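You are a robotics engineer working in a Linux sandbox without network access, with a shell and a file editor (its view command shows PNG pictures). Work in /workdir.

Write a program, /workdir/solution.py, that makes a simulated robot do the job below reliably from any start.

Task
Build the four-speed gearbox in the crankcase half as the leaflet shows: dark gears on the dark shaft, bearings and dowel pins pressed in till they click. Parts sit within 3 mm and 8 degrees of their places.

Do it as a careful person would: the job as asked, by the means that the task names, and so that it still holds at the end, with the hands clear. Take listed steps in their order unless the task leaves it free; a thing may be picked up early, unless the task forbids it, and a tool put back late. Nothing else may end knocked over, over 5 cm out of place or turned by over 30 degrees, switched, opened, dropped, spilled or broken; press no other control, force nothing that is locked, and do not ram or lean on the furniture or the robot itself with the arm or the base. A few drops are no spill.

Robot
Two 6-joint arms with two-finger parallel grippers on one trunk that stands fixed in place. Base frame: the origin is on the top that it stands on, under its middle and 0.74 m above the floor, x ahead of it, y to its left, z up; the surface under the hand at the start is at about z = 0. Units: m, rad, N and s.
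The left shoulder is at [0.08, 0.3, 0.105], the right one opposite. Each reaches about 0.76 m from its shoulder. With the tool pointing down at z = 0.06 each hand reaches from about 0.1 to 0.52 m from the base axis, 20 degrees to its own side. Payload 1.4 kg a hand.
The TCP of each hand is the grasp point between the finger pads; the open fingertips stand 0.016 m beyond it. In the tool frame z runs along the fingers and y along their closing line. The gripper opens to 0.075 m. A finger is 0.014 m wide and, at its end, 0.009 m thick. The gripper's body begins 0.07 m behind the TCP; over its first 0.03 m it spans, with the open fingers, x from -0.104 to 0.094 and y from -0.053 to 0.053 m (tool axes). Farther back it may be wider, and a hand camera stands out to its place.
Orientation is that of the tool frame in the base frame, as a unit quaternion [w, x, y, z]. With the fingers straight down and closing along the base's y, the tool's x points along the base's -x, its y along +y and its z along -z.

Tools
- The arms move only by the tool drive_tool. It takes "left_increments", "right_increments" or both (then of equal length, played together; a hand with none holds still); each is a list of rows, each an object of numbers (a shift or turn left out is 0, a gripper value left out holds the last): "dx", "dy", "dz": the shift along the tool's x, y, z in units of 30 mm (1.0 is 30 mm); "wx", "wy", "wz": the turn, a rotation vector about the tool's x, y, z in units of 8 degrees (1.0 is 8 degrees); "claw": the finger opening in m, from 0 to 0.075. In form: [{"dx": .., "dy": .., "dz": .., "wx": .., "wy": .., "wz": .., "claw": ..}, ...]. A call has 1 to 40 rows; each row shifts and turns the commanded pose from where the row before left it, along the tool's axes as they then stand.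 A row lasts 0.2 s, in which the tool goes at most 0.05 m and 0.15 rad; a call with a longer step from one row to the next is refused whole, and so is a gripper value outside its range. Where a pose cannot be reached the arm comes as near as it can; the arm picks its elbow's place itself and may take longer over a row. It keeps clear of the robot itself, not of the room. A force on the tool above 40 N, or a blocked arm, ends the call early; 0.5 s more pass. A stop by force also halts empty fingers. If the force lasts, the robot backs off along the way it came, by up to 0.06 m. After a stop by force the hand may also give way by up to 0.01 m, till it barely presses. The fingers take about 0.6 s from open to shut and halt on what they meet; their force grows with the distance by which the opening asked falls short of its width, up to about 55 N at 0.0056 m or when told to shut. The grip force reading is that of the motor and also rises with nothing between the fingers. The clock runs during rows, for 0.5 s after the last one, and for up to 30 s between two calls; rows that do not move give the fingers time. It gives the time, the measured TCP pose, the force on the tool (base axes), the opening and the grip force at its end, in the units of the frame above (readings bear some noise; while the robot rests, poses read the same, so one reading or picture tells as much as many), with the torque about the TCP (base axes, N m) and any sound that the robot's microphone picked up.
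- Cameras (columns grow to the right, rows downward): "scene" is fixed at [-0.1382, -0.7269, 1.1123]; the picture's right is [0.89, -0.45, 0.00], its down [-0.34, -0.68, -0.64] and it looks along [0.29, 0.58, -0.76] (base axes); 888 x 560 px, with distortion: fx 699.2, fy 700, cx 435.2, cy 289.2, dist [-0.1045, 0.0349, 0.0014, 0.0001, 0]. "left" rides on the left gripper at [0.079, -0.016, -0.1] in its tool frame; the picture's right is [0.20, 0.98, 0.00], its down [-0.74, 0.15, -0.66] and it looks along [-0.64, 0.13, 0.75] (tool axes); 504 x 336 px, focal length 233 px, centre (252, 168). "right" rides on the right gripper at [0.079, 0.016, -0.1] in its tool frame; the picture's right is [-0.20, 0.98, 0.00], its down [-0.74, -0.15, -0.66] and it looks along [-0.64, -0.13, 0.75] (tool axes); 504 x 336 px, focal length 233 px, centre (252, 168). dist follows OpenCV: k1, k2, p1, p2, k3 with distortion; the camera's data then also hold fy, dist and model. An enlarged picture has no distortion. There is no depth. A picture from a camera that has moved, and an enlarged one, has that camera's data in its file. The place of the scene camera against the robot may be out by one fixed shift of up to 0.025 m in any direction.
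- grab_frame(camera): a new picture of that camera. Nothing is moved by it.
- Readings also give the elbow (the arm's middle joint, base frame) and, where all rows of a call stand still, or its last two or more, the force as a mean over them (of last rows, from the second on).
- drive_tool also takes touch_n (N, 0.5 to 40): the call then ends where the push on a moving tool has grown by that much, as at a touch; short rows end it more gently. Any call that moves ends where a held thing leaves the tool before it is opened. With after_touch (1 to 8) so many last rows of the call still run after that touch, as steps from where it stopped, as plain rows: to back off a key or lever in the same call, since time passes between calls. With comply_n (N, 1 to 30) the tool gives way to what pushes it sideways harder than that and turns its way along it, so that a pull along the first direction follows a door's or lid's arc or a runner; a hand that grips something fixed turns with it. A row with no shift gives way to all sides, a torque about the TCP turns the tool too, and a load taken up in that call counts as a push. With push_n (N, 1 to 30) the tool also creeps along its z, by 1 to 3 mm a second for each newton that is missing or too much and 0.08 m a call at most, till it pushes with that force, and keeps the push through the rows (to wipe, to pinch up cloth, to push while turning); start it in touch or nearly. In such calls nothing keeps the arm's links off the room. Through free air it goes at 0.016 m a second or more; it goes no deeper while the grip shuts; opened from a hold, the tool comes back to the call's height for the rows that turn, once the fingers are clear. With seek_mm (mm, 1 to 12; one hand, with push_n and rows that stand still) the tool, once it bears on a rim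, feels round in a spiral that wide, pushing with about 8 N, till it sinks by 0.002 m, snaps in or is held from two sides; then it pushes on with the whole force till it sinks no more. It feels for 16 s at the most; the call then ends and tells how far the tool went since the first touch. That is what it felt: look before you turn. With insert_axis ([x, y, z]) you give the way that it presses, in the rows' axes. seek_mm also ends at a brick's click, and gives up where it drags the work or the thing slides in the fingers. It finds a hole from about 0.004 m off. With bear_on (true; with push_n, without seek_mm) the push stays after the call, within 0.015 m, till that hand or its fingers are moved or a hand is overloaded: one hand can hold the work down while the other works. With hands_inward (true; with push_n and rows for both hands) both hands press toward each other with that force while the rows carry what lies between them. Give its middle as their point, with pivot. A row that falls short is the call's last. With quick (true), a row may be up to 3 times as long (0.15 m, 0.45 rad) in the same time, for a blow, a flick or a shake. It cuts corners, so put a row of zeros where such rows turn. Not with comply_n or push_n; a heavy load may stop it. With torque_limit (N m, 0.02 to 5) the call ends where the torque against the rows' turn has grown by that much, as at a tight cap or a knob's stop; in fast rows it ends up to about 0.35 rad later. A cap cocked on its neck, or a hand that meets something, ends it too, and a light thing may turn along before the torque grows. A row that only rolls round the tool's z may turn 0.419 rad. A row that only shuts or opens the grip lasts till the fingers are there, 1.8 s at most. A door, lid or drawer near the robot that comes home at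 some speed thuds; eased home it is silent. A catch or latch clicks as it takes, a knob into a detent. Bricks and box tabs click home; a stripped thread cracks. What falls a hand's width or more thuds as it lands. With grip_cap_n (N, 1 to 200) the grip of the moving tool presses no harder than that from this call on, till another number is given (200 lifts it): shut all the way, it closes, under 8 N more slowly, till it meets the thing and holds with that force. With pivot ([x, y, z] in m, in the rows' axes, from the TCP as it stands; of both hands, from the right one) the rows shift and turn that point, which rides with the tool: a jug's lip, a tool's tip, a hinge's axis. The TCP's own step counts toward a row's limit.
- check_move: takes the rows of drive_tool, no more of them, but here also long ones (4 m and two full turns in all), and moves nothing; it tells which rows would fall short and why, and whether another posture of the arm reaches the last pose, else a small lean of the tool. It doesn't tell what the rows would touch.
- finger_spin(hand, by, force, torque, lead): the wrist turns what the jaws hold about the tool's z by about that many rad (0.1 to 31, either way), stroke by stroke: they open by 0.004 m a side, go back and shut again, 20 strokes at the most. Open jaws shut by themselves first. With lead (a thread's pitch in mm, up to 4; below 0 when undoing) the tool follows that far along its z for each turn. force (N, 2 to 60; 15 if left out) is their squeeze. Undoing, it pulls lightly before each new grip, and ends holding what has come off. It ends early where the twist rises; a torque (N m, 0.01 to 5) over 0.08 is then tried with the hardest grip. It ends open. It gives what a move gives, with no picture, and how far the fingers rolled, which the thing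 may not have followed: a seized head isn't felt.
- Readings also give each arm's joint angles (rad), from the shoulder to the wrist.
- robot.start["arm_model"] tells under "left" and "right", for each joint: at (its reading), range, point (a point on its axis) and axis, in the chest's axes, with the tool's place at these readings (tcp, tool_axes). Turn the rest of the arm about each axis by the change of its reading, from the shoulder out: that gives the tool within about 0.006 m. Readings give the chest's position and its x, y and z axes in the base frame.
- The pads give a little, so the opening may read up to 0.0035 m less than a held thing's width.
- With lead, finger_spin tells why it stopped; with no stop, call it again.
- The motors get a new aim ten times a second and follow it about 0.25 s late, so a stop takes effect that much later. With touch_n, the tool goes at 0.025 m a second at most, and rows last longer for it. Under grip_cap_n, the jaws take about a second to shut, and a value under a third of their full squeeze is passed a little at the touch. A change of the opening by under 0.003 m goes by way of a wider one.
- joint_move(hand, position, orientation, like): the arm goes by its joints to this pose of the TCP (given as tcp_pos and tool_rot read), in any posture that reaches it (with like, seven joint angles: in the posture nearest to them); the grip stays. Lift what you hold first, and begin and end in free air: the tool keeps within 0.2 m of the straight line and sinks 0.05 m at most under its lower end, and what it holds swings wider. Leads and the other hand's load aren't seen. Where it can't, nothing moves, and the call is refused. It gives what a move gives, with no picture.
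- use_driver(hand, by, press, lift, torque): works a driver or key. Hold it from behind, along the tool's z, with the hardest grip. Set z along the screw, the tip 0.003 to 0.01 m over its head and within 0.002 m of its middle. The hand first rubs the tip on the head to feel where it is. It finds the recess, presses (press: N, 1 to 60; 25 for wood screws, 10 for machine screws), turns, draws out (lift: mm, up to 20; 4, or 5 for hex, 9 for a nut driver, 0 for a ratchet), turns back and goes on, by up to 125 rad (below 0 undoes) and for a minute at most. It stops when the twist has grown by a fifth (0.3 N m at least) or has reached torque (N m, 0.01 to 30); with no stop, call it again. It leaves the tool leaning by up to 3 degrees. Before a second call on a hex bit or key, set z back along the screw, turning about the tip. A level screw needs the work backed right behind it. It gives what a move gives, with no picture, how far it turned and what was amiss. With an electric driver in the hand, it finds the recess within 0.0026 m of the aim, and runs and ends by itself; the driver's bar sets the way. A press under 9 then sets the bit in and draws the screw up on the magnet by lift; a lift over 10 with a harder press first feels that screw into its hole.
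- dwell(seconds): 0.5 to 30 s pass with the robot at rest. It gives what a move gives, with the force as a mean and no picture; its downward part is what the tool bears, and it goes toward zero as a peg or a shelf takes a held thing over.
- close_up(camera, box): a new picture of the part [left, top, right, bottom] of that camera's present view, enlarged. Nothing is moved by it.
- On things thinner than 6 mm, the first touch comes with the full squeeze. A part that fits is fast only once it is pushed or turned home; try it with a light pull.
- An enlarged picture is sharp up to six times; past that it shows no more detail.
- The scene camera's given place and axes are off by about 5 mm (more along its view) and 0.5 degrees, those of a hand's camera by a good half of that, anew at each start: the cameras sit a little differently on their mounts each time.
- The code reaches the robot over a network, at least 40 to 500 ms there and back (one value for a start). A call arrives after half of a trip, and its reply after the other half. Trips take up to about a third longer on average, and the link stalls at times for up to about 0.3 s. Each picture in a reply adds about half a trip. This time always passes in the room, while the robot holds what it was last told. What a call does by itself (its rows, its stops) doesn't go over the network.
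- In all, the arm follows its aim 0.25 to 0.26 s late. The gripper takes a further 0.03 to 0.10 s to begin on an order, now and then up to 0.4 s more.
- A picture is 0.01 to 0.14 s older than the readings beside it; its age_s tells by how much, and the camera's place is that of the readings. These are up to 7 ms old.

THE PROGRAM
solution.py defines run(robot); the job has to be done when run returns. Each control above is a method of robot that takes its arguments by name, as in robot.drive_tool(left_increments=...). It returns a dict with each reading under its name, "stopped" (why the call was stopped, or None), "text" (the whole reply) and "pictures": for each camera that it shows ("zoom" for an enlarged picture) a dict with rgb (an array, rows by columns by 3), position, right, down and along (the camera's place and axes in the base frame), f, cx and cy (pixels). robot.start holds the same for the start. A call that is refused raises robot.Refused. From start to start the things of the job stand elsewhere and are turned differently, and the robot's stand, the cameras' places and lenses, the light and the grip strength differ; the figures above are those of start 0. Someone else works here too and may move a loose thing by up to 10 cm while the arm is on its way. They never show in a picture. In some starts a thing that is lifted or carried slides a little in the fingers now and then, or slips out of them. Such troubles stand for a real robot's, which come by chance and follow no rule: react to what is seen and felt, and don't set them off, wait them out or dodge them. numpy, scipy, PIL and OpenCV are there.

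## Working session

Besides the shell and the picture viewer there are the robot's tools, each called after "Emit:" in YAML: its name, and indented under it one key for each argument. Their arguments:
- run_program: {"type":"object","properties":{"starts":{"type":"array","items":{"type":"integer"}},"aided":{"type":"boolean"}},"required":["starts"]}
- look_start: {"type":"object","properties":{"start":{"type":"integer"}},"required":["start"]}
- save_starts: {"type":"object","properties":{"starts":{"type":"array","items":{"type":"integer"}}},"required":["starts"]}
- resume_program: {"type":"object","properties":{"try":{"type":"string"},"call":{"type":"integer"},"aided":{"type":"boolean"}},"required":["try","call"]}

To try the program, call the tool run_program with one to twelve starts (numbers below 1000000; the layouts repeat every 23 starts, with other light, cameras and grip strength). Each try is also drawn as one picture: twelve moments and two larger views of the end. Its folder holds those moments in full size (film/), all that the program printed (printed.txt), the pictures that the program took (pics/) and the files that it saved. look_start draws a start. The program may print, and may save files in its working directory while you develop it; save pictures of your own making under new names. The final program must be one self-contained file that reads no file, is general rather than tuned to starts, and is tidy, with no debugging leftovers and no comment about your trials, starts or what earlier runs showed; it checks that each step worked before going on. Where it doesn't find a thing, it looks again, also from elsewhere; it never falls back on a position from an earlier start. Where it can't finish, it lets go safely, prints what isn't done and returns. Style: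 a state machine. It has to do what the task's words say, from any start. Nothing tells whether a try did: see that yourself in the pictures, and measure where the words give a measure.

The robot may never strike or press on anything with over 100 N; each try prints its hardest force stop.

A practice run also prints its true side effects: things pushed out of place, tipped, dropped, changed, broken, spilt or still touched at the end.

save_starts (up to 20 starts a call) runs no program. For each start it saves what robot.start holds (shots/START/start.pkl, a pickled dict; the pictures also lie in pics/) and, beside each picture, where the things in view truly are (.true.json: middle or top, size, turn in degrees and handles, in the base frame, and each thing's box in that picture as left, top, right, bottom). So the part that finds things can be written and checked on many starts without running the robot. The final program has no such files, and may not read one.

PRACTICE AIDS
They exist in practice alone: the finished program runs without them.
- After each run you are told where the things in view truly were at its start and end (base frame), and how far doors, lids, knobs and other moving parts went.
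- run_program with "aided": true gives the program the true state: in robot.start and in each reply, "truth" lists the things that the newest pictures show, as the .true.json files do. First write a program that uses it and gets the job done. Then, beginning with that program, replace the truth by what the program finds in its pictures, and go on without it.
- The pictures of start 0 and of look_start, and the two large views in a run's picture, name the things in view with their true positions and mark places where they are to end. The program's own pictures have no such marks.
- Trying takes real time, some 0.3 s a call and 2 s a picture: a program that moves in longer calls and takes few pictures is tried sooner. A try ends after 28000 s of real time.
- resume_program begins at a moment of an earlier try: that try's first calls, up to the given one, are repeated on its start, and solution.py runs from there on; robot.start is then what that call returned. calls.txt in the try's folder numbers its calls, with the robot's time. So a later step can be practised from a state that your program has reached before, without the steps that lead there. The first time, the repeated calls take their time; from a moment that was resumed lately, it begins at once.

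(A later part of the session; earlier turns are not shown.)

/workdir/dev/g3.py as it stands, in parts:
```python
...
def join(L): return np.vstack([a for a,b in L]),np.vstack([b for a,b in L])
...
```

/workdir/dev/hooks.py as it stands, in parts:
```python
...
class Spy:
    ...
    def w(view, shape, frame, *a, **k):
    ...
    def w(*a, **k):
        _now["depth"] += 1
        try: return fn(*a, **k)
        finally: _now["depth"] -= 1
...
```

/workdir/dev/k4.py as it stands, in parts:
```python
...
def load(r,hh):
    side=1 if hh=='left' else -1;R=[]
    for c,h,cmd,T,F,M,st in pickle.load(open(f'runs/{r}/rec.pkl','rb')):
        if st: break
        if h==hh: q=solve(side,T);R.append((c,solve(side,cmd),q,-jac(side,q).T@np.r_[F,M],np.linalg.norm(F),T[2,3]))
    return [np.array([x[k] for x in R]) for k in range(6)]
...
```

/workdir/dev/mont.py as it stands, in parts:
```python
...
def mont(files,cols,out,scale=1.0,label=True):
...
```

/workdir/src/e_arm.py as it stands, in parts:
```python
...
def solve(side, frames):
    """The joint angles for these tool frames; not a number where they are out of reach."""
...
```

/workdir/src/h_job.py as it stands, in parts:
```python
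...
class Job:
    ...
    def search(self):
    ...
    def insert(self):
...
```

```bash
cd /workdir && cat > dev/ins.py <<'E'
import sys,re,glob
for r in sorted(glob.glob(f'/workdir/runs/{sys.argv[1]}*')):
    print(r.split('/')[-1]);st=None;out=''
    for l in open(r+'/log.txt'):
        l=re.sub(r'\[ ','[',re.sub(' +',' ',l.strip()));w=l.split(' ')
        if len(w)<3: continue
        if w[2].isupper() and w[2] not in('TEXT','EXC'): st=w[2]
        if w[2]=='CHOOSE':
            if out: print(out)
            out=w[0]+' '+' '.join(w[3:]).replace("'",'').replace(' gear','')
        if w[2]=='plan': out+=' '+w[3][0]+(' RELAY' if 'relay' in l else '')+' t%s s%s'%(re.search(r'tilt (\S+)',l).group(1).split('.')[0],re.search(r'short (\S+)',l).group(1).split('.')[0])
        if w[2] in('SEARCH','PRESS','RETIRE'): out+=' '+w[2]
        if st=='ENTER' and w[2]=='lower' and 'aim -' in l: out+=' '+re.search(r'\[.*?\]',l).group(0)+'F%.0f'%float(l.split('F')[1].strip().strip('[]').split()[-1])
        if st=='INSERT' and w[2]=='height': out+=' h'+w[3]
        if w[2]=='bear' and 'True' in l: out+=' click'+w[3]
        if w[2]=='EXC': out+=f' EXC@{w[0]}:'+st+l.split('(',1)[1][:50]
        if st=='CHECK' and w[2]=='truth': out+=' T'+re.search(r'tilt (\S+)',l).group(1)+re.search(r'z (\[.*?\])',l).group(1).replace('.','')
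    print(out)
E
python3 dev/ins.py 012_start[023]
```

```text
012_start0
 SEARCH
46 (bearing, main) l t10 s7 [0.1 -0.1 -2.8]F2 h6.2 PRESS click10 T0[26 35]
83 (bearing, counter) l t10 s7 SEARCH
87 (bearing, counter) l t10 s7 [0.9 1.2 -2.6]F3 h6.4 PRESS click10 T0[26 35]
119 (main shaft, main) r t30 s0 [-0.5 -2.7 -1.5]F3 [-0.7 -1.9 -1.5]F5 [-1.2 -3.2 -1.3]F0 [-1.2 -3.3 -1.4]F2 [-1.8 -2.4 -1.6]F-0 [-1.4 -2.5 -1.6]F4 [-1.3 -2.1 -2.9]F-1 h0.3 T0[26 122]
219 (counter shaft, counter) r t25 s0 [-1.2 -0. -2.3]F-1 [-1.5 -0.1 -6.7]F-2 h0.6 T0[26 122]
266 (white bright, counter) l t15 s18 [0.4 0.2 -6.1]F-1 h17.8 T0[35 50]
296 (kick shaft, kick) l t15 s0 [0.8 0.3 -8.6]F-2 h0.1 T0[26 135]
328 (red dark, main) l t20 s0 [0.6 -1.3 -8. ]F-1 h0.2 T0[50 65]
360 (red bright, counter) l t15 s0 [-0.1 -0.3 -8.1]F-1 h0.2 T0[50 65]
385 (yellow dark, main) l t15 s0 EXC@398:CARRY'stopped in row 9 (left hand): the held thing left
400 (yellow dark, main) SEARCH
402 (yellow dark, main) l t15 s0 EXC@413:CARRY'stopped in row 9 (left hand): the held thing left
415 (yellow dark, main) SEARCH
417 (yellow dark, main) l t15 s0 [1.5 0.8 -12.6]F-2 h1.3 T0[65 80]
447 (yellow bright, counter) l t15 s0 [0.3 -0. -8. ]F-2 h0.3 T0[65 80]
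475 (blue dark, main) l t15 s0 [0.8 -0.3 -8.4]F-1 h1.0 T0[80 95]
511 (blue bright, counter) l t15 s0 [0.5 1.2 -11.3]F-1 h0.9 T0[80 95]
556 (spacer ring, main) l t15 s0 [-0. -0.5 -8.4]F-0 h0.7 T0[95 105]
599 (spacer ring, counter) r t30 s0 [-0.1 1. 0.6]F-1 [1. 2.7 -1.8]F-1 [-0.2 1.4 0.9]F1 [0. 2.8 -0.9]F-1 [-0.8 0.6 -2.3]F-2 [-1.1 1. -2.5]F-2 h0.6 T0[95 105]
680 (bronze bush, main) l t15 s0 [0.3 -3.3 -0.1]F2 [0.3 -3.5 -0.3]F4 [-0.3 -0.3 -4.1]F0 h0.9 T0[105 119]
752 (bronze bush, counter) l t15 s0 [-0.7 -1.6 -6. ]F-0 h-0.2 T0[105 119]
787 (shift drum, drum) l t15 s0 EXC@814:ALIGN'the case is not seen') ['align:1705'] [1.6 -0.2 -8.9]F-3 h-0.1 T0[26 107]
835 (dowel pin, near pin) l t25 s0 EXC@849:GRASP"the grip is not the part's width") ['grasp:1652']
851 (dowel pin, near pin) l t25 s0 [0.1 -0.7 -6.6]F0 click10 h0.9 T0[41 63]
888 (dowel pin, far pin) r t15 s6 [-0.8 0.5 -4.3]F0 h5.7 PRESS EXC@940:PRESS'stopped in row 4 (right hand): the arm was blocke
942 (dowel pin, far pin) SEARCH RETIRE
012_start2
 SEARCH
29 (bearing, main) r t5 s7 [0.1 0.5 -3.6]F4 h5.4 PRESS click10 T0[0 9]
65 (bearing, counter) r t5 s7 [-1.2 -0.5 -3.7]F2 h5.3 PRESS click10 T0[26 35]
98 (main shaft, main) r t20 s0 [-2. -1. -0.6]F3 [-1.8 -0.9 -0.4]F4 [0.1 0.1 -6.1]F-1 h-0.8 T0[26 122]
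142 (counter shaft, counter) r t20 s0 [-0.1 0.4 -6.4]F-1 h-0.4 T0[26 122]
177 (white bright, counter) r t15 s18 [0.5 -0.8 -6.3]F-1 h17.8 T0[35 50]
207 (kick shaft, kick) r t30 s0 [-2.7 0.1 -0.1]F5 [-1. 0.7 -7.6]F-2 h0.1 T0[26 135]
264 (red dark, main) r t20 s12 [0.1 0. -4.7]F0 h13.8 T0[50 65]
290 (red bright, counter) r t15 s22 [0.7 0.5 -6. ]F-1 h24.9 T0[50 65]
320 (yellow dark, main) r t15 s0 [-0. 0.1 -5.5]F-1 h0.8 T0[65 80]
345 (yellow bright, counter) r t15 s7 [0.8 -1.1 -6. ]F-1 h33.2 T0[65 80]
371 (blue dark, main) r t15 s0 [0.1 0.3 -5.6]F-1 h0.9 T0[80 95]
400 (blue bright, counter) r t25 s0 [0.7 0.6 -5.6]F1 h1.2 T0[80 95]
426 (spacer ring, main) r t25 s0 [0.8 1.2 0.9]F4 [0.1 0.7 -4.2]F1 h1.0 T0[95 105]
462 (spacer ring, counter) r t42 s5 [0.4 -0.5 -7.4]F0 h4.9 T0[95 105]
493 (bronze bush, main) r t20 s0 [0.4 0.4 -5.6]F1 h0.9 T0[105 119]
522 (bronze bush, counter) r t20 s0 [9.2 -0.2 -0.7]F-0 [13.2 -0.3 -0.9]F1 [2.2 -1.1 1.5]F3 [4.6 -1. 1.4]F3 [0.6 0.1 0.1]F1 [-0.1 -0.5 -5.8]F0 h0.9 T0[105 119]
632 (shift drum, drum) r t10 s0 [1.1 -0.3 -5. ]F-0 h0.4 T0[26 107]
666 (dowel pin, near pin) r t20 s0 [1. -1.2 -3.1]F5 click10 h-0.4
710 (dowel pin, far pin) RETIRE
012_start3
 SEARCH
37 (bearing, main) r t5 s7 [-0.6 1.2 -3. ]F3 h6.0 PRESS click10 T0[26 35]
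74 (bearing, counter) r t10 s7 [-1. -0.8 -3.9]F4 h5.1 PRESS click10 T0[26 35]
110 (main shaft, main) r t15 s0 [-0.5 0.7 -9.1]F-2 h-0.6 T0[26 122]
132 (counter shaft, counter) r t15 s0 [0.1 -0.4 -8.5]F-2 h-1.0 T0[26 122]
162 (white bright, counter) r t15 s7 [-0.4 0.8 -9.1]F-2 h5.6 T0[35 50]
186 (kick shaft, kick) r t34 s0 [-1.9 1.1 -8.1]F0 h1.2 T0[26 135]
224 (red dark, main) r t5 s0 [-0.1 0.7 -8.4]F-0 h0.3 T0[50 65]
259 (red bright, counter) r t10 s0 [0.9 0.1 -10.3]F-2 h0.5 T0[50 65]
285 (yellow dark, main) r t20 s0 [0.9 0.2 -7.8]F-1 h0.3 T0[65 80]
313 (yellow bright, counter) r t10 s0 [1.4 0. 0.3]F5 [0.5 0.5 -7.8]F-1 h0.5 T0[65 80]
358 (blue dark, main) r t10 s0 [0.5 -0.6 -7.1]F-1 h0.5 T0[80 95]
389 (blue bright, counter) r t10 s0 [0.8 -0.9 -8. ]F0 h1.2 T0[80 95]
418 (spacer ring, main) r t10 s0 [0.1 -0.3 -7.5]F-1 h1.0 T0[95 105]
448 (spacer ring, counter) r t10 s0 [0.1 0. -5.3]F0 h0.8 T0[95 105]
474 (bronze bush, main) r t10 s0 [0.6 -0.3 -6. ]F0 h-0.1 T0[105 119]
502 (bronze bush, counter) r t15 s0 [0.3 1. -6.3]F-0 h1.1 T0[105 119]
535 (shift drum, drum) r t30 s0 [-4.4 -0.9 -1.2]F3 [-4.3 -0.2 -1.4]F5 [-2.8 -0.3 -1.5]F2 [-2.5 -0.3 -1.6]F3 [-2.9 0.7 -1.4]F4 [-1.2 0.5 -1.2]F2 [-1. 0.2 -1.2]F3 [-0.2 0.9 -1.6]F2 [-0.2 0.6 -1.6]F4 [0.3 1.2 -5.4]F-2 h0.7 T0[26 107]
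656 (dowel pin, near pin) r t20 s0 [-0.6 -0. -5.9]F-0 click10 h1.1
690 (dowel pin, far pin) r t15 s6 [-0.2 1.1 -4. ]F0 h6.0 PRESS click10
727  RETIRE
```

```bash
cd /workdir && python3 dev/ins.py 012_start[146] | cut -c1-700
```

```text
012_start1
 SEARCH
66 (bearing, main) l t10 s7 [-0.6 1.4 -3.3]F4 h5.7 PRESS T0[26 35]
104 (bearing, counter) l t15 s7 EXC@124:GRASP"the grip is not the part's width") ['grasp:1652']
126 (bearing, counter) l t15 s7 EXC@146:GRASP"the grip is not the part's width") ['grasp:1652']
148 (bearing, counter) l t15 s7 EXC@168:GRASP"the grip is not the part's width") ['grasp:1652'] RETIRE
012_start4
 SEARCH
21 (bearing, main) l t5 s7 [-0.9 -1.1 -3.2]F2 h5.8 PRESS click10 T0[26 35]
56 (bearing, counter) l t10 s7 [-1.1 -0.1 -4. ]F2 h5.0 PRESS click10 T0[26 35]
90 (main shaft, main) l t34 s0 [-2.7 2.1 0. ]F5 [-0.9 1.8 0.4]F5 [-0.7 1. -8. ]F-0 h1.5 T0[26 122]
160 (counter shaft, counter) r t25 s0 [0.5 -0.8 -5.7]F-2 h0.4 T0[26 122]
199 (white bright, counter) l t15 s25 [-1. -0.5 -6.7]F-1 h24.8 T0[35 50]
235 (kick shaft, kick) r t30 s0 [0.8 -1.8 -8.7]F-3 h0.3 T0[26 135]
277 (red dark, main) l t15 s0 [-0.6 -0.1 -7.5]F0 h-0.0 T0[50 65]
303 (red bright, counter) l t15 s0 EXC@311:GRASP'stopped in row 5 (left hand): the held thing left
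313 (red bright, counter) SEARCH
315 (red bright, counter) l t15 s0 [-0.2 -0.3 -6.3]F-1 h0.2 T0[50 65]
342 (yellow dark, main) l t15 s0 [0.4 -0.7 -8.1]F-2 h0.3 T0[65 80]
372 (yellow bright, counter) l t10 s0 [0.4 0.6 -6.4]F-1 h0.0 T0[65 80]
400 (blue dark, main) l t15 s0 [-0.1 -0.4 -6.8]F0 h0.3 T0[80 95]
427 (blue bright, counter) l t15 s0 [-1. -0.1 -9.8]F-1 h0.8 T0[80 95]
452 (spacer ring, main) l t15 s0 [-0.3 -0.2 -7.8]F-0 h0.9 T0[95 105]
476 (spacer ring, counter) l t20 s0 [-0.5 -0.8 -9.7]F1 h0.9 T0[95 105]
508 (bronze bush, main) l t25 s0 [-0.2 0.5 -10. ]F-1 h1.3 T0[105 119]
537 (bronze bush, counter) r t38 s0 [-1.8 -3. -5.6]F1 h-0.6 T0[105 119]
588 (shift drum, drum) l t5 s0 EXC@602:CARRY'stopped in row 11 (left hand): the held thing lef
604 (shift drum, drum) SEARCH RETIRE
012_start6
 SEARCH
69 (bearing, main) r t10 s7 [-0.7 0.4 -2.5]F3 [-0.8 0.5 -2.5]F4 [-0.8 0.2 -2.5]F4 h6.5 PRESS click10 T0[26 35]
104 (bearing, counter) r t5 s7 EXC@113:GRASP'the part is not seen in the fingers') ['grasp:165 [-0.7 -0. -0.5]F5 [-1. -0.5 -0.7]F5 [-0.9 1.2 -0.4]F5 [-0.4 -0.1 -0.3]F3 [-0.3 -0.4 -0.2]F6 [-1. 1.2 -0.3]F5 [-1.1 0.9 -0.7]F5 [0.1 -0.5 -0.5]F5 [-0.1 0.9 -0.6]F5 [-0.1 -0.4 -0. ]F6 [-0.7 0.1 -0.1]F5 [-0.9 -0.3 -0.2]F4 [-0.7 -1.1 -0.4]F4 [-0.7 -1.1 -0.1]F6 EXC@205:ENTER'the part does not enter') ['enter:1725'] [-1.1 -0.5 -0.6]F4 [-0.9 -0.3 -0.8]F4 [-0.7 0.4 -0.9]F5 [-1.1 -0.6 -0.6]F5 [0.1 0.3 -0.3]F4 [0.2 0.5 -0.2]F5 [0.1 -0.1 0.2]F4 [-0.3 0.4 -0.4]F4 [-0.2 0.4 -0.4]F6 [0. 1.1 -0.4]F6 [-0.3 -0.6 0.1]F5 [-0.5 -0.1 -0.4]F6 [-0.3 0.2 -0.1]F5 [-0.4 0.6 -0.2]F4 EXC@306:ENTER'the part does not enter') ['
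```

```bash
cd /workdir && awk '$1>=224 && $1<=313' runs/012_start3/log.txt | grep -v "nudge\|\. drive\|centre" | cut -c1-170
```

```text
 224  422.5   fit kick shaft q0.82 n118 d [-0.1 -0.  -0.1] [ 0.5 -0.1  9.4] at [ 372.2 -312.2   25.9] z [ 0.4 -0.1]
 224  422.5    truth [ 360. -345.   81.] tilt 0 z [ 26. 135.]
 224  422.5 CHOOSE ('red dark gear', 'main')
 224  422.5   plan right  cost 6.6 tilt 5.0 spins 0.0 84.2 short 0.0 from [ 520.4 -164.9] to [ 372.1 -224.7   50. ]
 224  422.5 APPROACH 
 226  428.4   fit red dark gear q0.62 n212 d [ 0.1  1.  -0.7] [0.1 0.5 0.4] at [ 520.6 -163.9   -0.7] z [ 0.5 -0.1]
 226  428.4    truth [ 508. -198.    8.] tilt 0 z [ 0. 15.]
 226  428.4 GRASP 
 230  433.5   fit red dark gear q0.66 n199 d [-0.  -0.   1.6] [ 0.   0.5 17.8] at [ 520.5 -163.4    1.6] z [0.5 0.1]
 240  446.2   fit red dark gear q0.61 n178 d [-0.4  0.1 -0. ] [-0.1  0.4 17.8] at [ 522.7 -163.6   22.8] z [-0.4  0.1]
 240  446.2   hold [ 0.7 -0.  21.5] [-5.2  0.4] w 27.8
 240  446.2 CARRY 
 242  452.0   fit Case q0.79 n394 d [-0.4  2.2 -0.1] [0.3 0.3 0.2] at [ 371.8 -263.    -0.1] z [ 0.3 -0.3]
 243  452.0   fit red dark gear q0.65 n180 d [-0.1  0.   0. ] [ 0.  -0.6 18.8] at [ 372.  -218.4  144. ] z [ 0.4 -0.2]
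 243  452.0   fit main shaft q0.77 n99 d [-0.2  0.  -0. ] [-0.3  0.1  3.1] at [ 371.9 -224.6   26. ] z [-0.   0.7]
 243  452.0   fit main shaft q0.07 n100 d [ 0. -0. -0.] [-0.2  0.5  1.6] at [ 372.1 -224.7   26. ] z [ 1.9 -2.1]
 245  456.6   hold [ 0.7  0.1 21.4] [-4.9 -0.1] w 27.8
 245  456.6 ALIGN 
 247  457.9   fit Case q0.80 n358 d [-0.4 -2.2  0. ] [-0.2  0.3 -0.3] at [ 371.8 -267.4    0. ] z [0.3 0.2]
 250  461.5   fit Case q0.80 n367 d [0.5 0.1 0.4] [-0.   0.1  0.1] at [ 372.7 -265.1    0.4] z [0.1 0. ]
 251  463.9 ENTER 
 252  466.1   lower [-0.1  0.7 -8.4] aim -7.0 F [-2.3  0.8 -0.4]
 252  466.1   height 63.6
 252  466.1 INSERT 
 253  467.8   contact line miss [ 0.  -0.4  1.2] F [2.  0.  0.9]
 254  471.3   contact line miss [-0.8 -0.2  2.3] F [-0.3  1.8  5.5]
 254  471.3   height 0.3
 254  471.3 RELEASE 
 257  477.4 CHECK 
 258  477.4   fit Case q0.80 n356 d [-0.3 -0.3 -0.1] [ 0.   0.2 -0.1] at [ 371.9 -265.5   -0.1] z [ 0.2 -0. ]
 259  477.4   fit red dark gear q0.60 n138 d [-0.2  0.3  1.6] [-0.6 -0.2 17.8] at [ 371.8 -224.4   51.6] z [-0.1 -0.6]
 259  477.4    truth [ 360. -257.   58.] tilt 0 z [50. 65.]
 259  477.4 CHOOSE ('red bright gear', 'counter')
 259  477.4   plan right  cost 6.2 tilt 10.0 spins 60.0 84.2 short 0.0 from [322.8 105.9] to [ 372.2 -265.2   50. ]
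 259  477.4 APPROACH 
 261  484.4   fit red bright gear q0.88 n318 d [0.2 0.8 0.7] [ 0.  -0.2 10.7] at [323.  106.7   0.7] z [-0.2 -0.1]
 261  484.4    truth [311.  73.   8.] tilt 0 z [ 0. 15.]
 261  484.4 GRASP 
 264  488.4   fit red bright gear q0.90 n309 d [-0.3 -0.5 -0.3] [-0.1 -0.   0. ] at [322.6 105.7  -0.3] z [-0.  0.]
 268  494.2   fit red bright gear q0.85 n277 d [-0.  -0.9  0.3] [-0.   0.1 10.6] at [323.1 103.6  17.9] z [0.3 0.5]
 268  494.2   hold [ 0.9  0.  19. ] [-9.4  0.1] w 49.2
 268  494.2 CARRY 
 270  499.6   fit Case q0.82 n304 d [-0.5  0.3  0.6] [ 0.   0.3 -0.2] at [ 371.7 -264.9    0.6] z [ 0.3 -0. ]
 271  499.6   fit red bright gear q0.85 n277 d [-0. -0.  0.] [-0. -0. -0.] at [ 375.5 -248.1  142.2] z [ 0.2 -0.2]
 271  499.6   fit counter shaft q0.77 n96 d [-0.1  0.1  0.1] [ 0.1 -0.1 -5.7] at [ 372.1 -265.1   26.1] z [0.1 0.1]
 271  499.6   fit counter shaft q0.65 n96 d [-0.1  0.1  0.1] [  1.7   1.2 -12.2] at [ 372.1 -265.1   26.1] z [0.5 1.6]
 271  499.6   fit counter shaft q0.19 n97 d [-0.  0. -0.] [ 0.3  0.1 -4.4] at [ 372.1 -265.2   26. ] z [-2.6  2.6]
 273  504.7   hold [ 1.  0. 19.] [-9.4  0.1] w 49.2
 273  504.7 ALIGN 
 275  506.0   fit Case q0.85 n278 d [-0.4  0.6 -0.3] [0.1 0.3 0.1] at [ 371.8 -264.6   -0.3] z [ 0.3 -0.1]
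 277  509.7 ENTER 
 278  511.8   lower [  0.9   0.1 -10.3] aim -7.0 F [-1.2  0.4 -1.5]
 278  511.8   height 61.7
 278  511.8 INSERT 
 279  513.4   contact line miss [ 0.2  0.2 -0. ] F [ 2.1 -0.3  0.1]
 280  516.9   contact line miss [-0.7 -0.7  2.5] F [ 0.1 -0.2  5.6]
 280  516.9   height 0.5
 280  516.9 RELEASE 
 283  522.8 CHECK 
 284  522.8   fit Case q0.85 n379 d [ 0.  -0.1 -0.2] [-0.   0.2 -0. ] at [ 372.2 -265.3   -0.2] z [0.2 0. ]
 285  522.8   fit red bright gear q0.83 n203 d [-0.4  0.3  0.6] [ 0.2 -0.2 10.7] at [ 371.8 -264.9   50.6] z [ 0.1 -0.3]
 285  522.8    truth [ 360. -298.   58.] tilt 0 z [50. 65.]
 285  522.8 CHOOSE ('yellow dark gear', 'main')
 285  522.8   plan right  cost 6.0 tilt 20.0 spins 0.0 84.2 short 0.0 from [ 269.1 -241.5] to [ 372.1 -224.7   65. ]
 285  522.8 APPROACH 
 287  531.5   fit yellow dark gear q0.83 n268 d [-0.6  0.  -0. ] [-0.1  0.1 15.4] at [ 268.4 -241.5   -0. ] z [0.1 0.2]
 287  531.5    truth [ 257. -274.    8.] tilt 0 z [ 0. 15.]
 287  531.5 GRASP 
 290  535.6   fit yellow dark gear q0.81 n249 d [ 0.1 -0.   0.2] [-0.1 -0.1 -0. ] at [ 269.1 -241.5    0.2] z [-0.2  0.1]
 294  541.0   fit yellow dark gear q0.81 n223 d [-0.4  0.4  0.4] [ 0.1 -0.1 -0. ] at [ 268.7 -241.4   23.1] z [-0.5 -0. ]
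 294  541.0   hold [ 0.6  0.1 18.9] [-17.7  -0.1] w 33.7
 294  541.0 CARRY 
 296  547.1   fit Case q0.80 n310 d [-0.2 -0.6 -0. ] [-0.1  0.2 -0.2] at [ 372.  -265.8   -0. ] z [0.2 0.1]
 297  547.1   fit yellow dark gear q0.78 n224 d [-0.  -0.1  0.1] [0.1 0.  0.3] at [ 374.8 -212.6  144. ] z [ 0. -0.]
 297  547.1   fit main shaft q0.72 n99 d [-0.1  0.  -0.2] [0.1 0.  4.2] at [ 371.9 -224.7   25.8] z [-0.   0.7]
 299  552.1   hold [ 0.7  0.1 18.8] [-17.7  -0.3] w 33.7
 299  552.1 ALIGN 
 300  552.1   fit Case q0.83 n332 d [0.2 0.1 0.5] [-0.   0.  -0.1] at [ 372.3 -265.1    0.5] z [0. 0.]
 305  559.4 ENTER 
 306  561.5   lower [ 0.9  0.2 -7.8] aim -7.0 F [-2.  -0.3 -0.6]
 306  561.5   height 49.2
 306  561.5 INSERT 
 307  563.2   contact line miss [-0.9 -0.1 -1.3] F [ 1.8  0.5 -0.5]
 308  566.0   contact line miss [-1.3 -0.2  2.3] F [-2.  -0.6  4.3]
 308  566.0   height 0.3
 308  566.0 RELEASE 
 311  571.7 CHECK 
 312  571.7   fit Case q0.82 n326 d [-0.5 -0.1 -0.3] [-0.   0.2  0. ] at [ 371.7 -265.3   -0.3] z [0.2 0. ]
 313  571.7   fit yellow dark gear q0.80 n150 d [-0.3  0.3  1.6] [-0.5 -0.2 14.8] at [ 371.7 -224.4   66.6] z [-0.4 -0.3]
 313  571.7    truth [ 360. -257.   73.] tilt 0 z [65. 80.]
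 313  571.7 CHOOSE ('yellow bright gear', 'counter')
 313  571.7   plan right  cost 5.1 tilt 10.0 spins 36.0 -83.8 short 0.0 from [446.5  36.6] to [ 372.2 -265.2   65. ]
 313  571.7 APPROACH 
```

```bash
cd /workdir && cat dev/mont.py && cat > dev/ov.py <<'E'
import sys,glob,cv2
sys.path.insert(0,'/workdir/dev')
from mont import mont
run=sys.argv[1];ims=[]
for c in sys.argv[2:]:
    f=sorted(glob.glob(f'/workdir/runs/{run}/ov/{int(c):04d}_*.jpg'))
    if f:
        im=cv2.resize(cv2.imread(f[0]),(600,400));cv2.putText(im,c,(3,14),0,.5,(0,255,0),1);ims.append(im)
mont(ims,min(3,len(ims)),'/workdir/dev/a.png')
E
ls runs/012_start3/ov | awk -F_ '$1>=246 && $1<=313' | tr '\n' ' '
```

```text
import sys,cv2,numpy as np
def mont(files,cols,out,scale=1.0,label=True):
    ims=[]
    for f in files:
        im=cv2.imread(f) if isinstance(f,str) else f
        if ims: im=cv2.resize(im,ims[0].shape[1::-1],interpolation=cv2.INTER_AREA)
        elif scale!=1: im=cv2.resize(im,None,fx=scale,fy=scale,interpolation=cv2.INTER_AREA if scale<1 else cv2.INTER_CUBIC)
        if label and isinstance(f,str): cv2.putText(im,f.split('/')[-1][:-4],(3,12),0,.45,(0,255,255),1)
        ims.append(im)
    while len(ims)%cols: ims.append(np.zeros_like(ims[0]))
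    cv2.imwrite(out,np.vstack([np.hstack(ims[i:i+cols]) for i in range(0,len(ims),cols)]))
if __name__=='__main__': mont(sys.argv[4:],int(sys.argv[2]),sys.argv[1],float(sys.argv[3]))
0247_2.jpg 0250_3.jpg 0258_4.jpg 0259_5.jpg 0261_6.jpg 0264_7.jpg 0268_8.jpg 0270_9.jpg 0271_0.jpg 0271_1.jpg 0271_2.jpg 0271_3.jpg 0275_4.jpg 0284_5.jpg 0285_6.jpg 0287_7.jpg 0290_8.jpg 0294_9.jpg 0296_0.jpg 0297_1.jpg 0297_2.jpg 0300_3.jpg 0312_4.jpg 0313_5.jpg 
```

```bash
cd /workdir && awk '$1>=535' runs/012_start3/log.txt | grep -v "nudge\|\. drive\|ALIGN\|ENTER\|  height" | cut -c1-150 | awk 'NR<40 || NR>100'; ls runs/012_start3/film
```

```text
 535  945.1   fit bronze bush q0.89 n115 d [0.2 0.2 1. ] [-0.3  0.2  2.7] at [ 372.4 -265.   106. ] z [-0.4 -0. ]
 535  945.1    truth [ 360. -257.  112.] tilt 0 z [105. 119.]
 535  945.1 CHOOSE ('shift drum', 'drum')
 535  945.1   plan right  cost 7.0 tilt 30.0 spins -36.0 0.2 short 0.0 from [ 546.6 -549.6] to [ 420.1 -236.8   26. ]
 535  945.1 APPROACH 
 537  952.9   fit shift drum q0.74 n228 d [-0.5 -0.  -1.3] [-0.  -0.2  2.3] at [ 546.  -549.6   -1.3] z [-0.2  0. ]
 537  952.9    truth [ 532. -582.   41.] tilt 0 z [ 0. 81.]
 537  952.9 GRASP 
 543  961.5   centre True 5 [0.  0.1] h -2.5
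 545  963.6   fit shift drum q0.68 n218 d [1.  0.7 1.7] [-0.2 -0.5 -9.6] at [ 547.1 -549.     1.7] z [-0.5  0.2]
 545  963.6   centre True 0 [-0.4 -0.2] h -0.4
 548  968.1   fit shift drum q0.73 n179 d [-0.4  0.1  0.6] [-0.  -0.1 -8.6] at [ 540.1 -544.1   17. ] z [ 1.5 -0.9]
 548  968.1   hold [28.1 -0.1 63. ] [-28.2  -0. ] w 30.6
 548  968.1 CARRY 
 550  974.0   fit Case q0.80 n131 d [-0.4  0.3 -0.4] [-0.4  0.4 -0.3] at [ 371.7 -264.9   -0.4] z [0.4 0.4]
 551  974.0   fit shift drum q0.65 n137 d [ 0.1  0.4 -0.1] [ 0.4  0.2 -3.9] at [ 413.5 -238.4   60.5] z [ 0.3 -0. ]
 552  977.7   hold [28.   0.3 63.2] [-28.5  -0.3] w 30.6
 559  986.6   centre False 7 [-4.6 -0.8] h -2.5
 560  986.6   fit Case q0.83 n121 d [ 0.2 -0.7  0. ] [-0.3 -0.1 -0.4] at [ 372.3 -265.9    0. ] z [-0.1  0.3]
 567  996.5   centre False 7 [-4.2 -0.1] h -2.6
 568  998.3   lower [-4.4 -0.9 -1.2] aim -7.0 F [-2.4 -0.4  2.6]
 569 1000.2   lower [-4.3 -0.2 -1.4] aim -9.0 F [-4.1 -0.3  4.6]
 570 1001.9   lower [-3.7 -0.3  4.6] aim 5.5 F [ 1.7  0.4 -2.5]
 577 1010.7   centre False 7 [-4.5  0.2] h -1.2
 578 1010.7   fit Case q0.84 n120 d [ 0.   0.3 -0.1] [-0.1 -0.1 -0.2] at [ 372.2 -264.9   -0.1] z [-0.1  0.1]
 579 1010.7   fit shift drum q0.59 n99 d [ 0.4  0.1 -0.2] [0.2 0.1 3.2] at [ 418.  -237.    38.9] z [ 1.  -0.5]
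 586 1021.3   centre False 7 [-2.8  0.3] h -0.9
 587 1023.4   lower [-2.8 -0.3 -1.5] aim -7.0 F [-4.2 -0.7  2.3]
 588 1025.2   lower [-2.5 -0.3 -1.6] aim -9.0 F [-3.3 -0.3  2.9]
 589 1026.9   lower [-1.4 -0.3  6.8] aim 5.5 F [ 1.7  0.6 -1.8]
 596 1035.7   centre False 7 [-2.5  1. ] h 0.9
 597 1035.7   fit Case q0.81 n122 d [-0.  -0.4 -0.1] [-0.2  0.  -0.2] at [ 372.1 -265.6   -0.1] z [0.  0.2]
 598 1035.7   fit shift drum q0.61 n120 d [ 0.1 -0.5 -0.1] [-0.3  0.2  5. ] at [ 419.7 -237.5   41.1] z [ 1.1 -0.2]
 605 1046.3   centre False 7 [-2.5  0.8] h 0.6
 606 1048.6   lower [-2.9  0.7 -1.4] aim -7.0 F [-3.5  0.1  4.3]
 607 1050.3   lower [-1.1  1.4  7. ] aim 5.5 F [ 1.2 -0.2 -1.9]
 608 1052.0 CARRY 
 610 1053.9   fit Case q0.76 n133 d [0.2 1.2 0.7] [-0.3  0.2 -0.1] at [ 372.4 -264.     0.7] z [0.2 0.3]
 611 1053.9   fit shift drum q0.67 n134 d [ 0.1 -0.5  0.1] [-0.5 -0.2 -1.4] at [ 417.  -237.9   55.1] z [0.6 0.5]
 693 1178.0   centre True 0 [0.8 1. ] h 2.8
 695 1179.6   fit dowel pin q0.63 n113 d [-1.7 -0.3 -1.6] [-0.4  0.2 -1.7] at [ 513.8 -335.3   -1.6] z [0.4 0.2]
 700 1186.6   centre True 5 [0.3 0.2] h -0.5
 703 1189.7   fit dowel pin q0.70 n61 d [-2.  -0.7  2.3] [ 1.5 -0.1 28.7] at [ 513.1 -334.6   22.9] z [-0.3 -1.4]
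 703 1189.7   hold [ 6.2  0.3 27.2] [-13.3  -0.5] w 8.5
 703 1189.7 CARRY 
 705 1193.7   fit Case q0.87 n172 d [ 0.5 -0.   1.2] [0.5 0.1 0.1] at [ 372.6 -265.2    1.2] z [ 0.1 -0.5]
 706 1193.7   fit dowel pin q0.78 n58 d [ 1.9  1.1 -2.8] [-0.9  2.5 -4.5] at [ 424.6 -331.4   68.4] z [2.5 1.4]
 707 1197.3   hold [ 4.7  0.  30.5] [-15.8  -0.8] w 8.5
 707 1197.3   centre True 0 [-1.   0.8] h -0.0
 708 1197.3   fit Case q0.88 n158 d [-0.4 -0.3  0.4] [0.1 0.  0. ] at [ 371.8 -265.5    0.4] z [ 0.  -0.1]
 713 1204.7   centre True 5 [-0.1  0.6] h -0.6
 714 1206.7   lower [-0.2  1.1 -4. ] aim -7.0 F [-0.2  0.2  0.4]
 714 1206.7 INSERT 
 714 1206.7 RELEASE 
 717 1210.8 PRESS 
 719 1215.0   fit Case q0.89 n136 d [-0.1  1.4 -0.5] [-0.1  1.  -0. ] at [ 372.1 -263.8   -0.5] z [1.  0.1]
 720 1217.4   centre True 0 [-0.2  0.1] h -0.3
 721 1219.3   lower [-1.7  0.3  1.8] aim 0.0 F [-2.1 -0.1 -0.5]
 722 1220.9   bear 10 [ 0.4  0.6 10.2] [ 424.2 -332.6   78.7] True
 725 1225.3 CHECK 
 726 1225.3   fit Case q0.89 n142 d [-0.7 -0.   1.1] [-0.   1.7 -0.3] at [ 371.5 -265.2    1.1] z [1.7 0. ]
 727 1225.3   fit dowel pin q0.58 n108 d [ 0.2 -0.1  0.7] [0.1 0.6 4.6] at [ 422.6 -332.9   41.7] z [0.6 0.1]
 727 1225.3    
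 727 1225.3 CHOOSE 
 727 1225.3 RETIRE 
 728 1230.8 
 728 1230.8 calib left [-0.   0.1  0.1  1.5  1.2 -4.  -0.   0.  -0.  -0.   0.  -0.   0.1] [12.6 29.8 -1. ] [0.1 0.  0. ]
 728 1230.8 calib right [-0.   0.8 -0.2  1.8 -1.3 -1.4 -0.1  0.5 -0.  -0.2 -1.3  0.1  0.9] [17.9 30.3 -3.3] [ 0.1 -1.2 -0. ]
00_0s.png
01_36s.png
02_79s.png
03_130s.png
04_194s.png
05_275s.png
06_431s.png
07_600s.png
08_783s.png
09_917s.png
10_1073s.png
11_1231s.png
```

View /workdir/runs/012_start3/film.png

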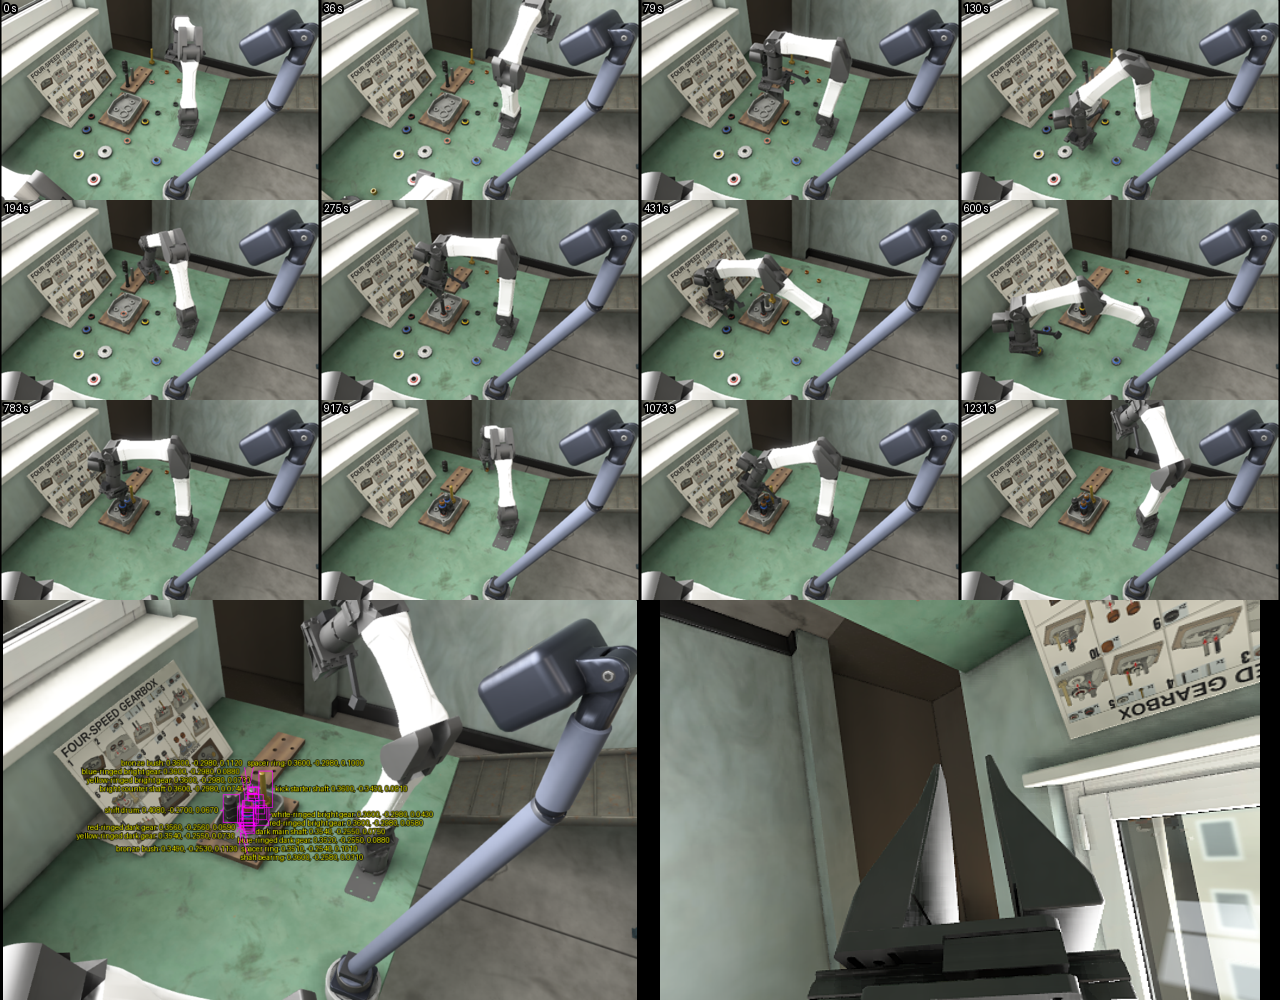

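```bash
cd /workdir && awk '$1>=552 && $1<=567' runs/012_start3/log.txt | grep "nudge\|\. drive" | cut -c1-190 | head -16; cat > dev/q.py <<'E'
from common import *
np.set_printoptions(precision=3,suppress=True,linewidth=170)
for c,h,cmd,act,F,T,st in pickle.load(open(f'/workdir/runs/{sys.argv[1]}/rec.pkl','rb')):
    if int(sys.argv[2])<=c<=int(sys.argv[3]): s=1 if h=='left' else -1;print(c,h,solve(s,act),((solve(s,cmd)-solve(s,act))*1e3).round(),F)
E
cd dev; python3 q.py 012_start3 549 556; python3 ov.py 012_start3 550 560 578 655 656 672 ; ls ../runs/012_start3/ov | awk -F_ '$1>=630' | tr '\n' ' '
```

```text
 552  977.7     . drive r 5  p [ 399.6 -268.9  107.7] F [-0.3 -0.8 -0.9] w 30.6 54.1  
 553  979.0     . drive r 2  p [ 399.7 -269.6  108. ] F [-1.6  0.  -3.1] w 30.6 54.1  
 553  979.0     nudge [ -0.  -25.4  -0. ] got [-2.2 -1.7  1.1 -1.4 -0.4 -0.2] sag [ 2.  -9.  -4.8 -6.7 -0.4  4.2] band [ 5.3 17.8 12.2 11.2 10.4 10.8]
 554  980.3     . drive r 2  p [ 402.1 -269.7  109. ] F [-0.5 -0.3 -2.1] w 30.6 53.4  
 554  980.3     nudge [ -0. -25.  -0.] got [-1.8  1.1 -2.1 -8.  -1.3  0.3] sag [ 2.  -9.  -4.8 -9.1 -0.4  4.2] band [ 5.3 17.8 12.2 12.  10.4 10.8]
 555  981.6     . drive r 2  p [ 402.1 -269.7  109. ] F [ 0.2 -0.3 -2.8] w 30.6 53.5  
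 555  981.6     nudge [ -0.  -15.1  -0. ] got [0. 0. 0. 0. 0. 0.] sag [ 2.  -9.  -4.8 -9.1 -0.4  4.2] band [ 5.3 17.8 12.2 12.  10.4 10.8]
 556  982.8     . drive r 2  p [ 402.1 -269.7  109. ] F [-0.4  0.5 -2.7] w 30.6 53.6  
 556  982.8     nudge [ -0.  -15.1  -0. ] got [0. 0. 0. 0. 0. 0.] sag [ 2.  -9.  -4.8 -9.1 -0.4  4.2] band [ 5.3 17.8 12.2 12.  10.4 10.8]
 557  984.1     . drive r 2  p [ 402.1 -269.7  109. ] F [ 0.2  0.2 -2.4] w 30.6 53.1  
 557  984.1     nudge [ -0.  -15.1  -0. ] got [0. 0. 0. 0. 0. 0.] sag [ 2.  -9.  -4.8 -9.1 -0.4  4.2] band [ 5.3 17.8 12.2 12.  10.4 10.8]
 558  985.4     . drive r 2  p [ 402.1 -269.7  108.9] F [ 0.7  0.7 -2.7] w 30.6 53.6  
 558  985.4     nudge [ -0.  -15.1  -0. ] got [-1.1 -0.2  0.6 -0.7 -2.5 -0.5] sag [ 2.  -9.  -4.8 -9.1 -0.4  4.2] band [ 5.3 17.8 12.2 12.  10.4 10.8]
 559  986.6     . drive r 2  p [ 402.1 -269.7  108.9] F [-0.4 -0.4 -2.2] w 30.6 53.8  
 559  986.6     nudge [ -0.  -14.9  -0. ] got [0. 0. 0. 0. 0. 0.] sag [ 2.  -9.  -4.8 -9.1 -0.4  4.2] band [ 5.3 17.8 12.2 12.  10.4 10.8]
 561  988.8     . drive r 2  p [ 402.3 -269.9  108.9] F [ 0.3 -0.5 -2.6] w 30.5 53.8  
549 right [ 0.115 -0.071  1.915  0.759  1.656  0.123] [  5.  -4.   2. -32.   6.   7.] [1.0, -0.5, -1.3]
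552 right [ 0.117 -0.039  1.973  0.69   1.655  0.123] [  9.   6.   7. -36.  -3.  -3.] [-0.3, -0.8, -0.9]
553 right [ 0.115 -0.041  1.974  0.688  1.655  0.123] [  4.  -7.  -6. -42.   0.   4.] [-1.6, 0.0, -3.1]
554 right [ 0.113 -0.04   1.972  0.68   1.654  0.123] [  4. -10.  -2. -35.   1.   4.] [-0.5, -0.3, -2.1]
555 right [ 0.113 -0.04   1.972  0.68   1.654  0.123] [  2.  -9.  -5. -36.  -0.   4.] [0.2, -0.3, -2.8]
556 right [ 0.113 -0.04   1.972  0.68   1.654  0.123] [  2.  -9.  -5. -36.  -0.   4.] [-0.4, 0.5, -2.7]
0641_8.jpg 0642_9.jpg 0655_0.jpg 0656_1.jpg 0658_2.jpg 0668_3.jpg 0673_4.jpg 0675_5.jpg 0676_6.jpg 0678_7.jpg 0681_8.jpg 0689_9.jpg 0690_0.jpg 0692_1.jpg 0695_2.jpg 0703_3.jpg 0705_4.jpg 0706_5.jpg 0708_6.jpg 0719_7.jpg 0726_8.jpg 0727_9.jpg 
```

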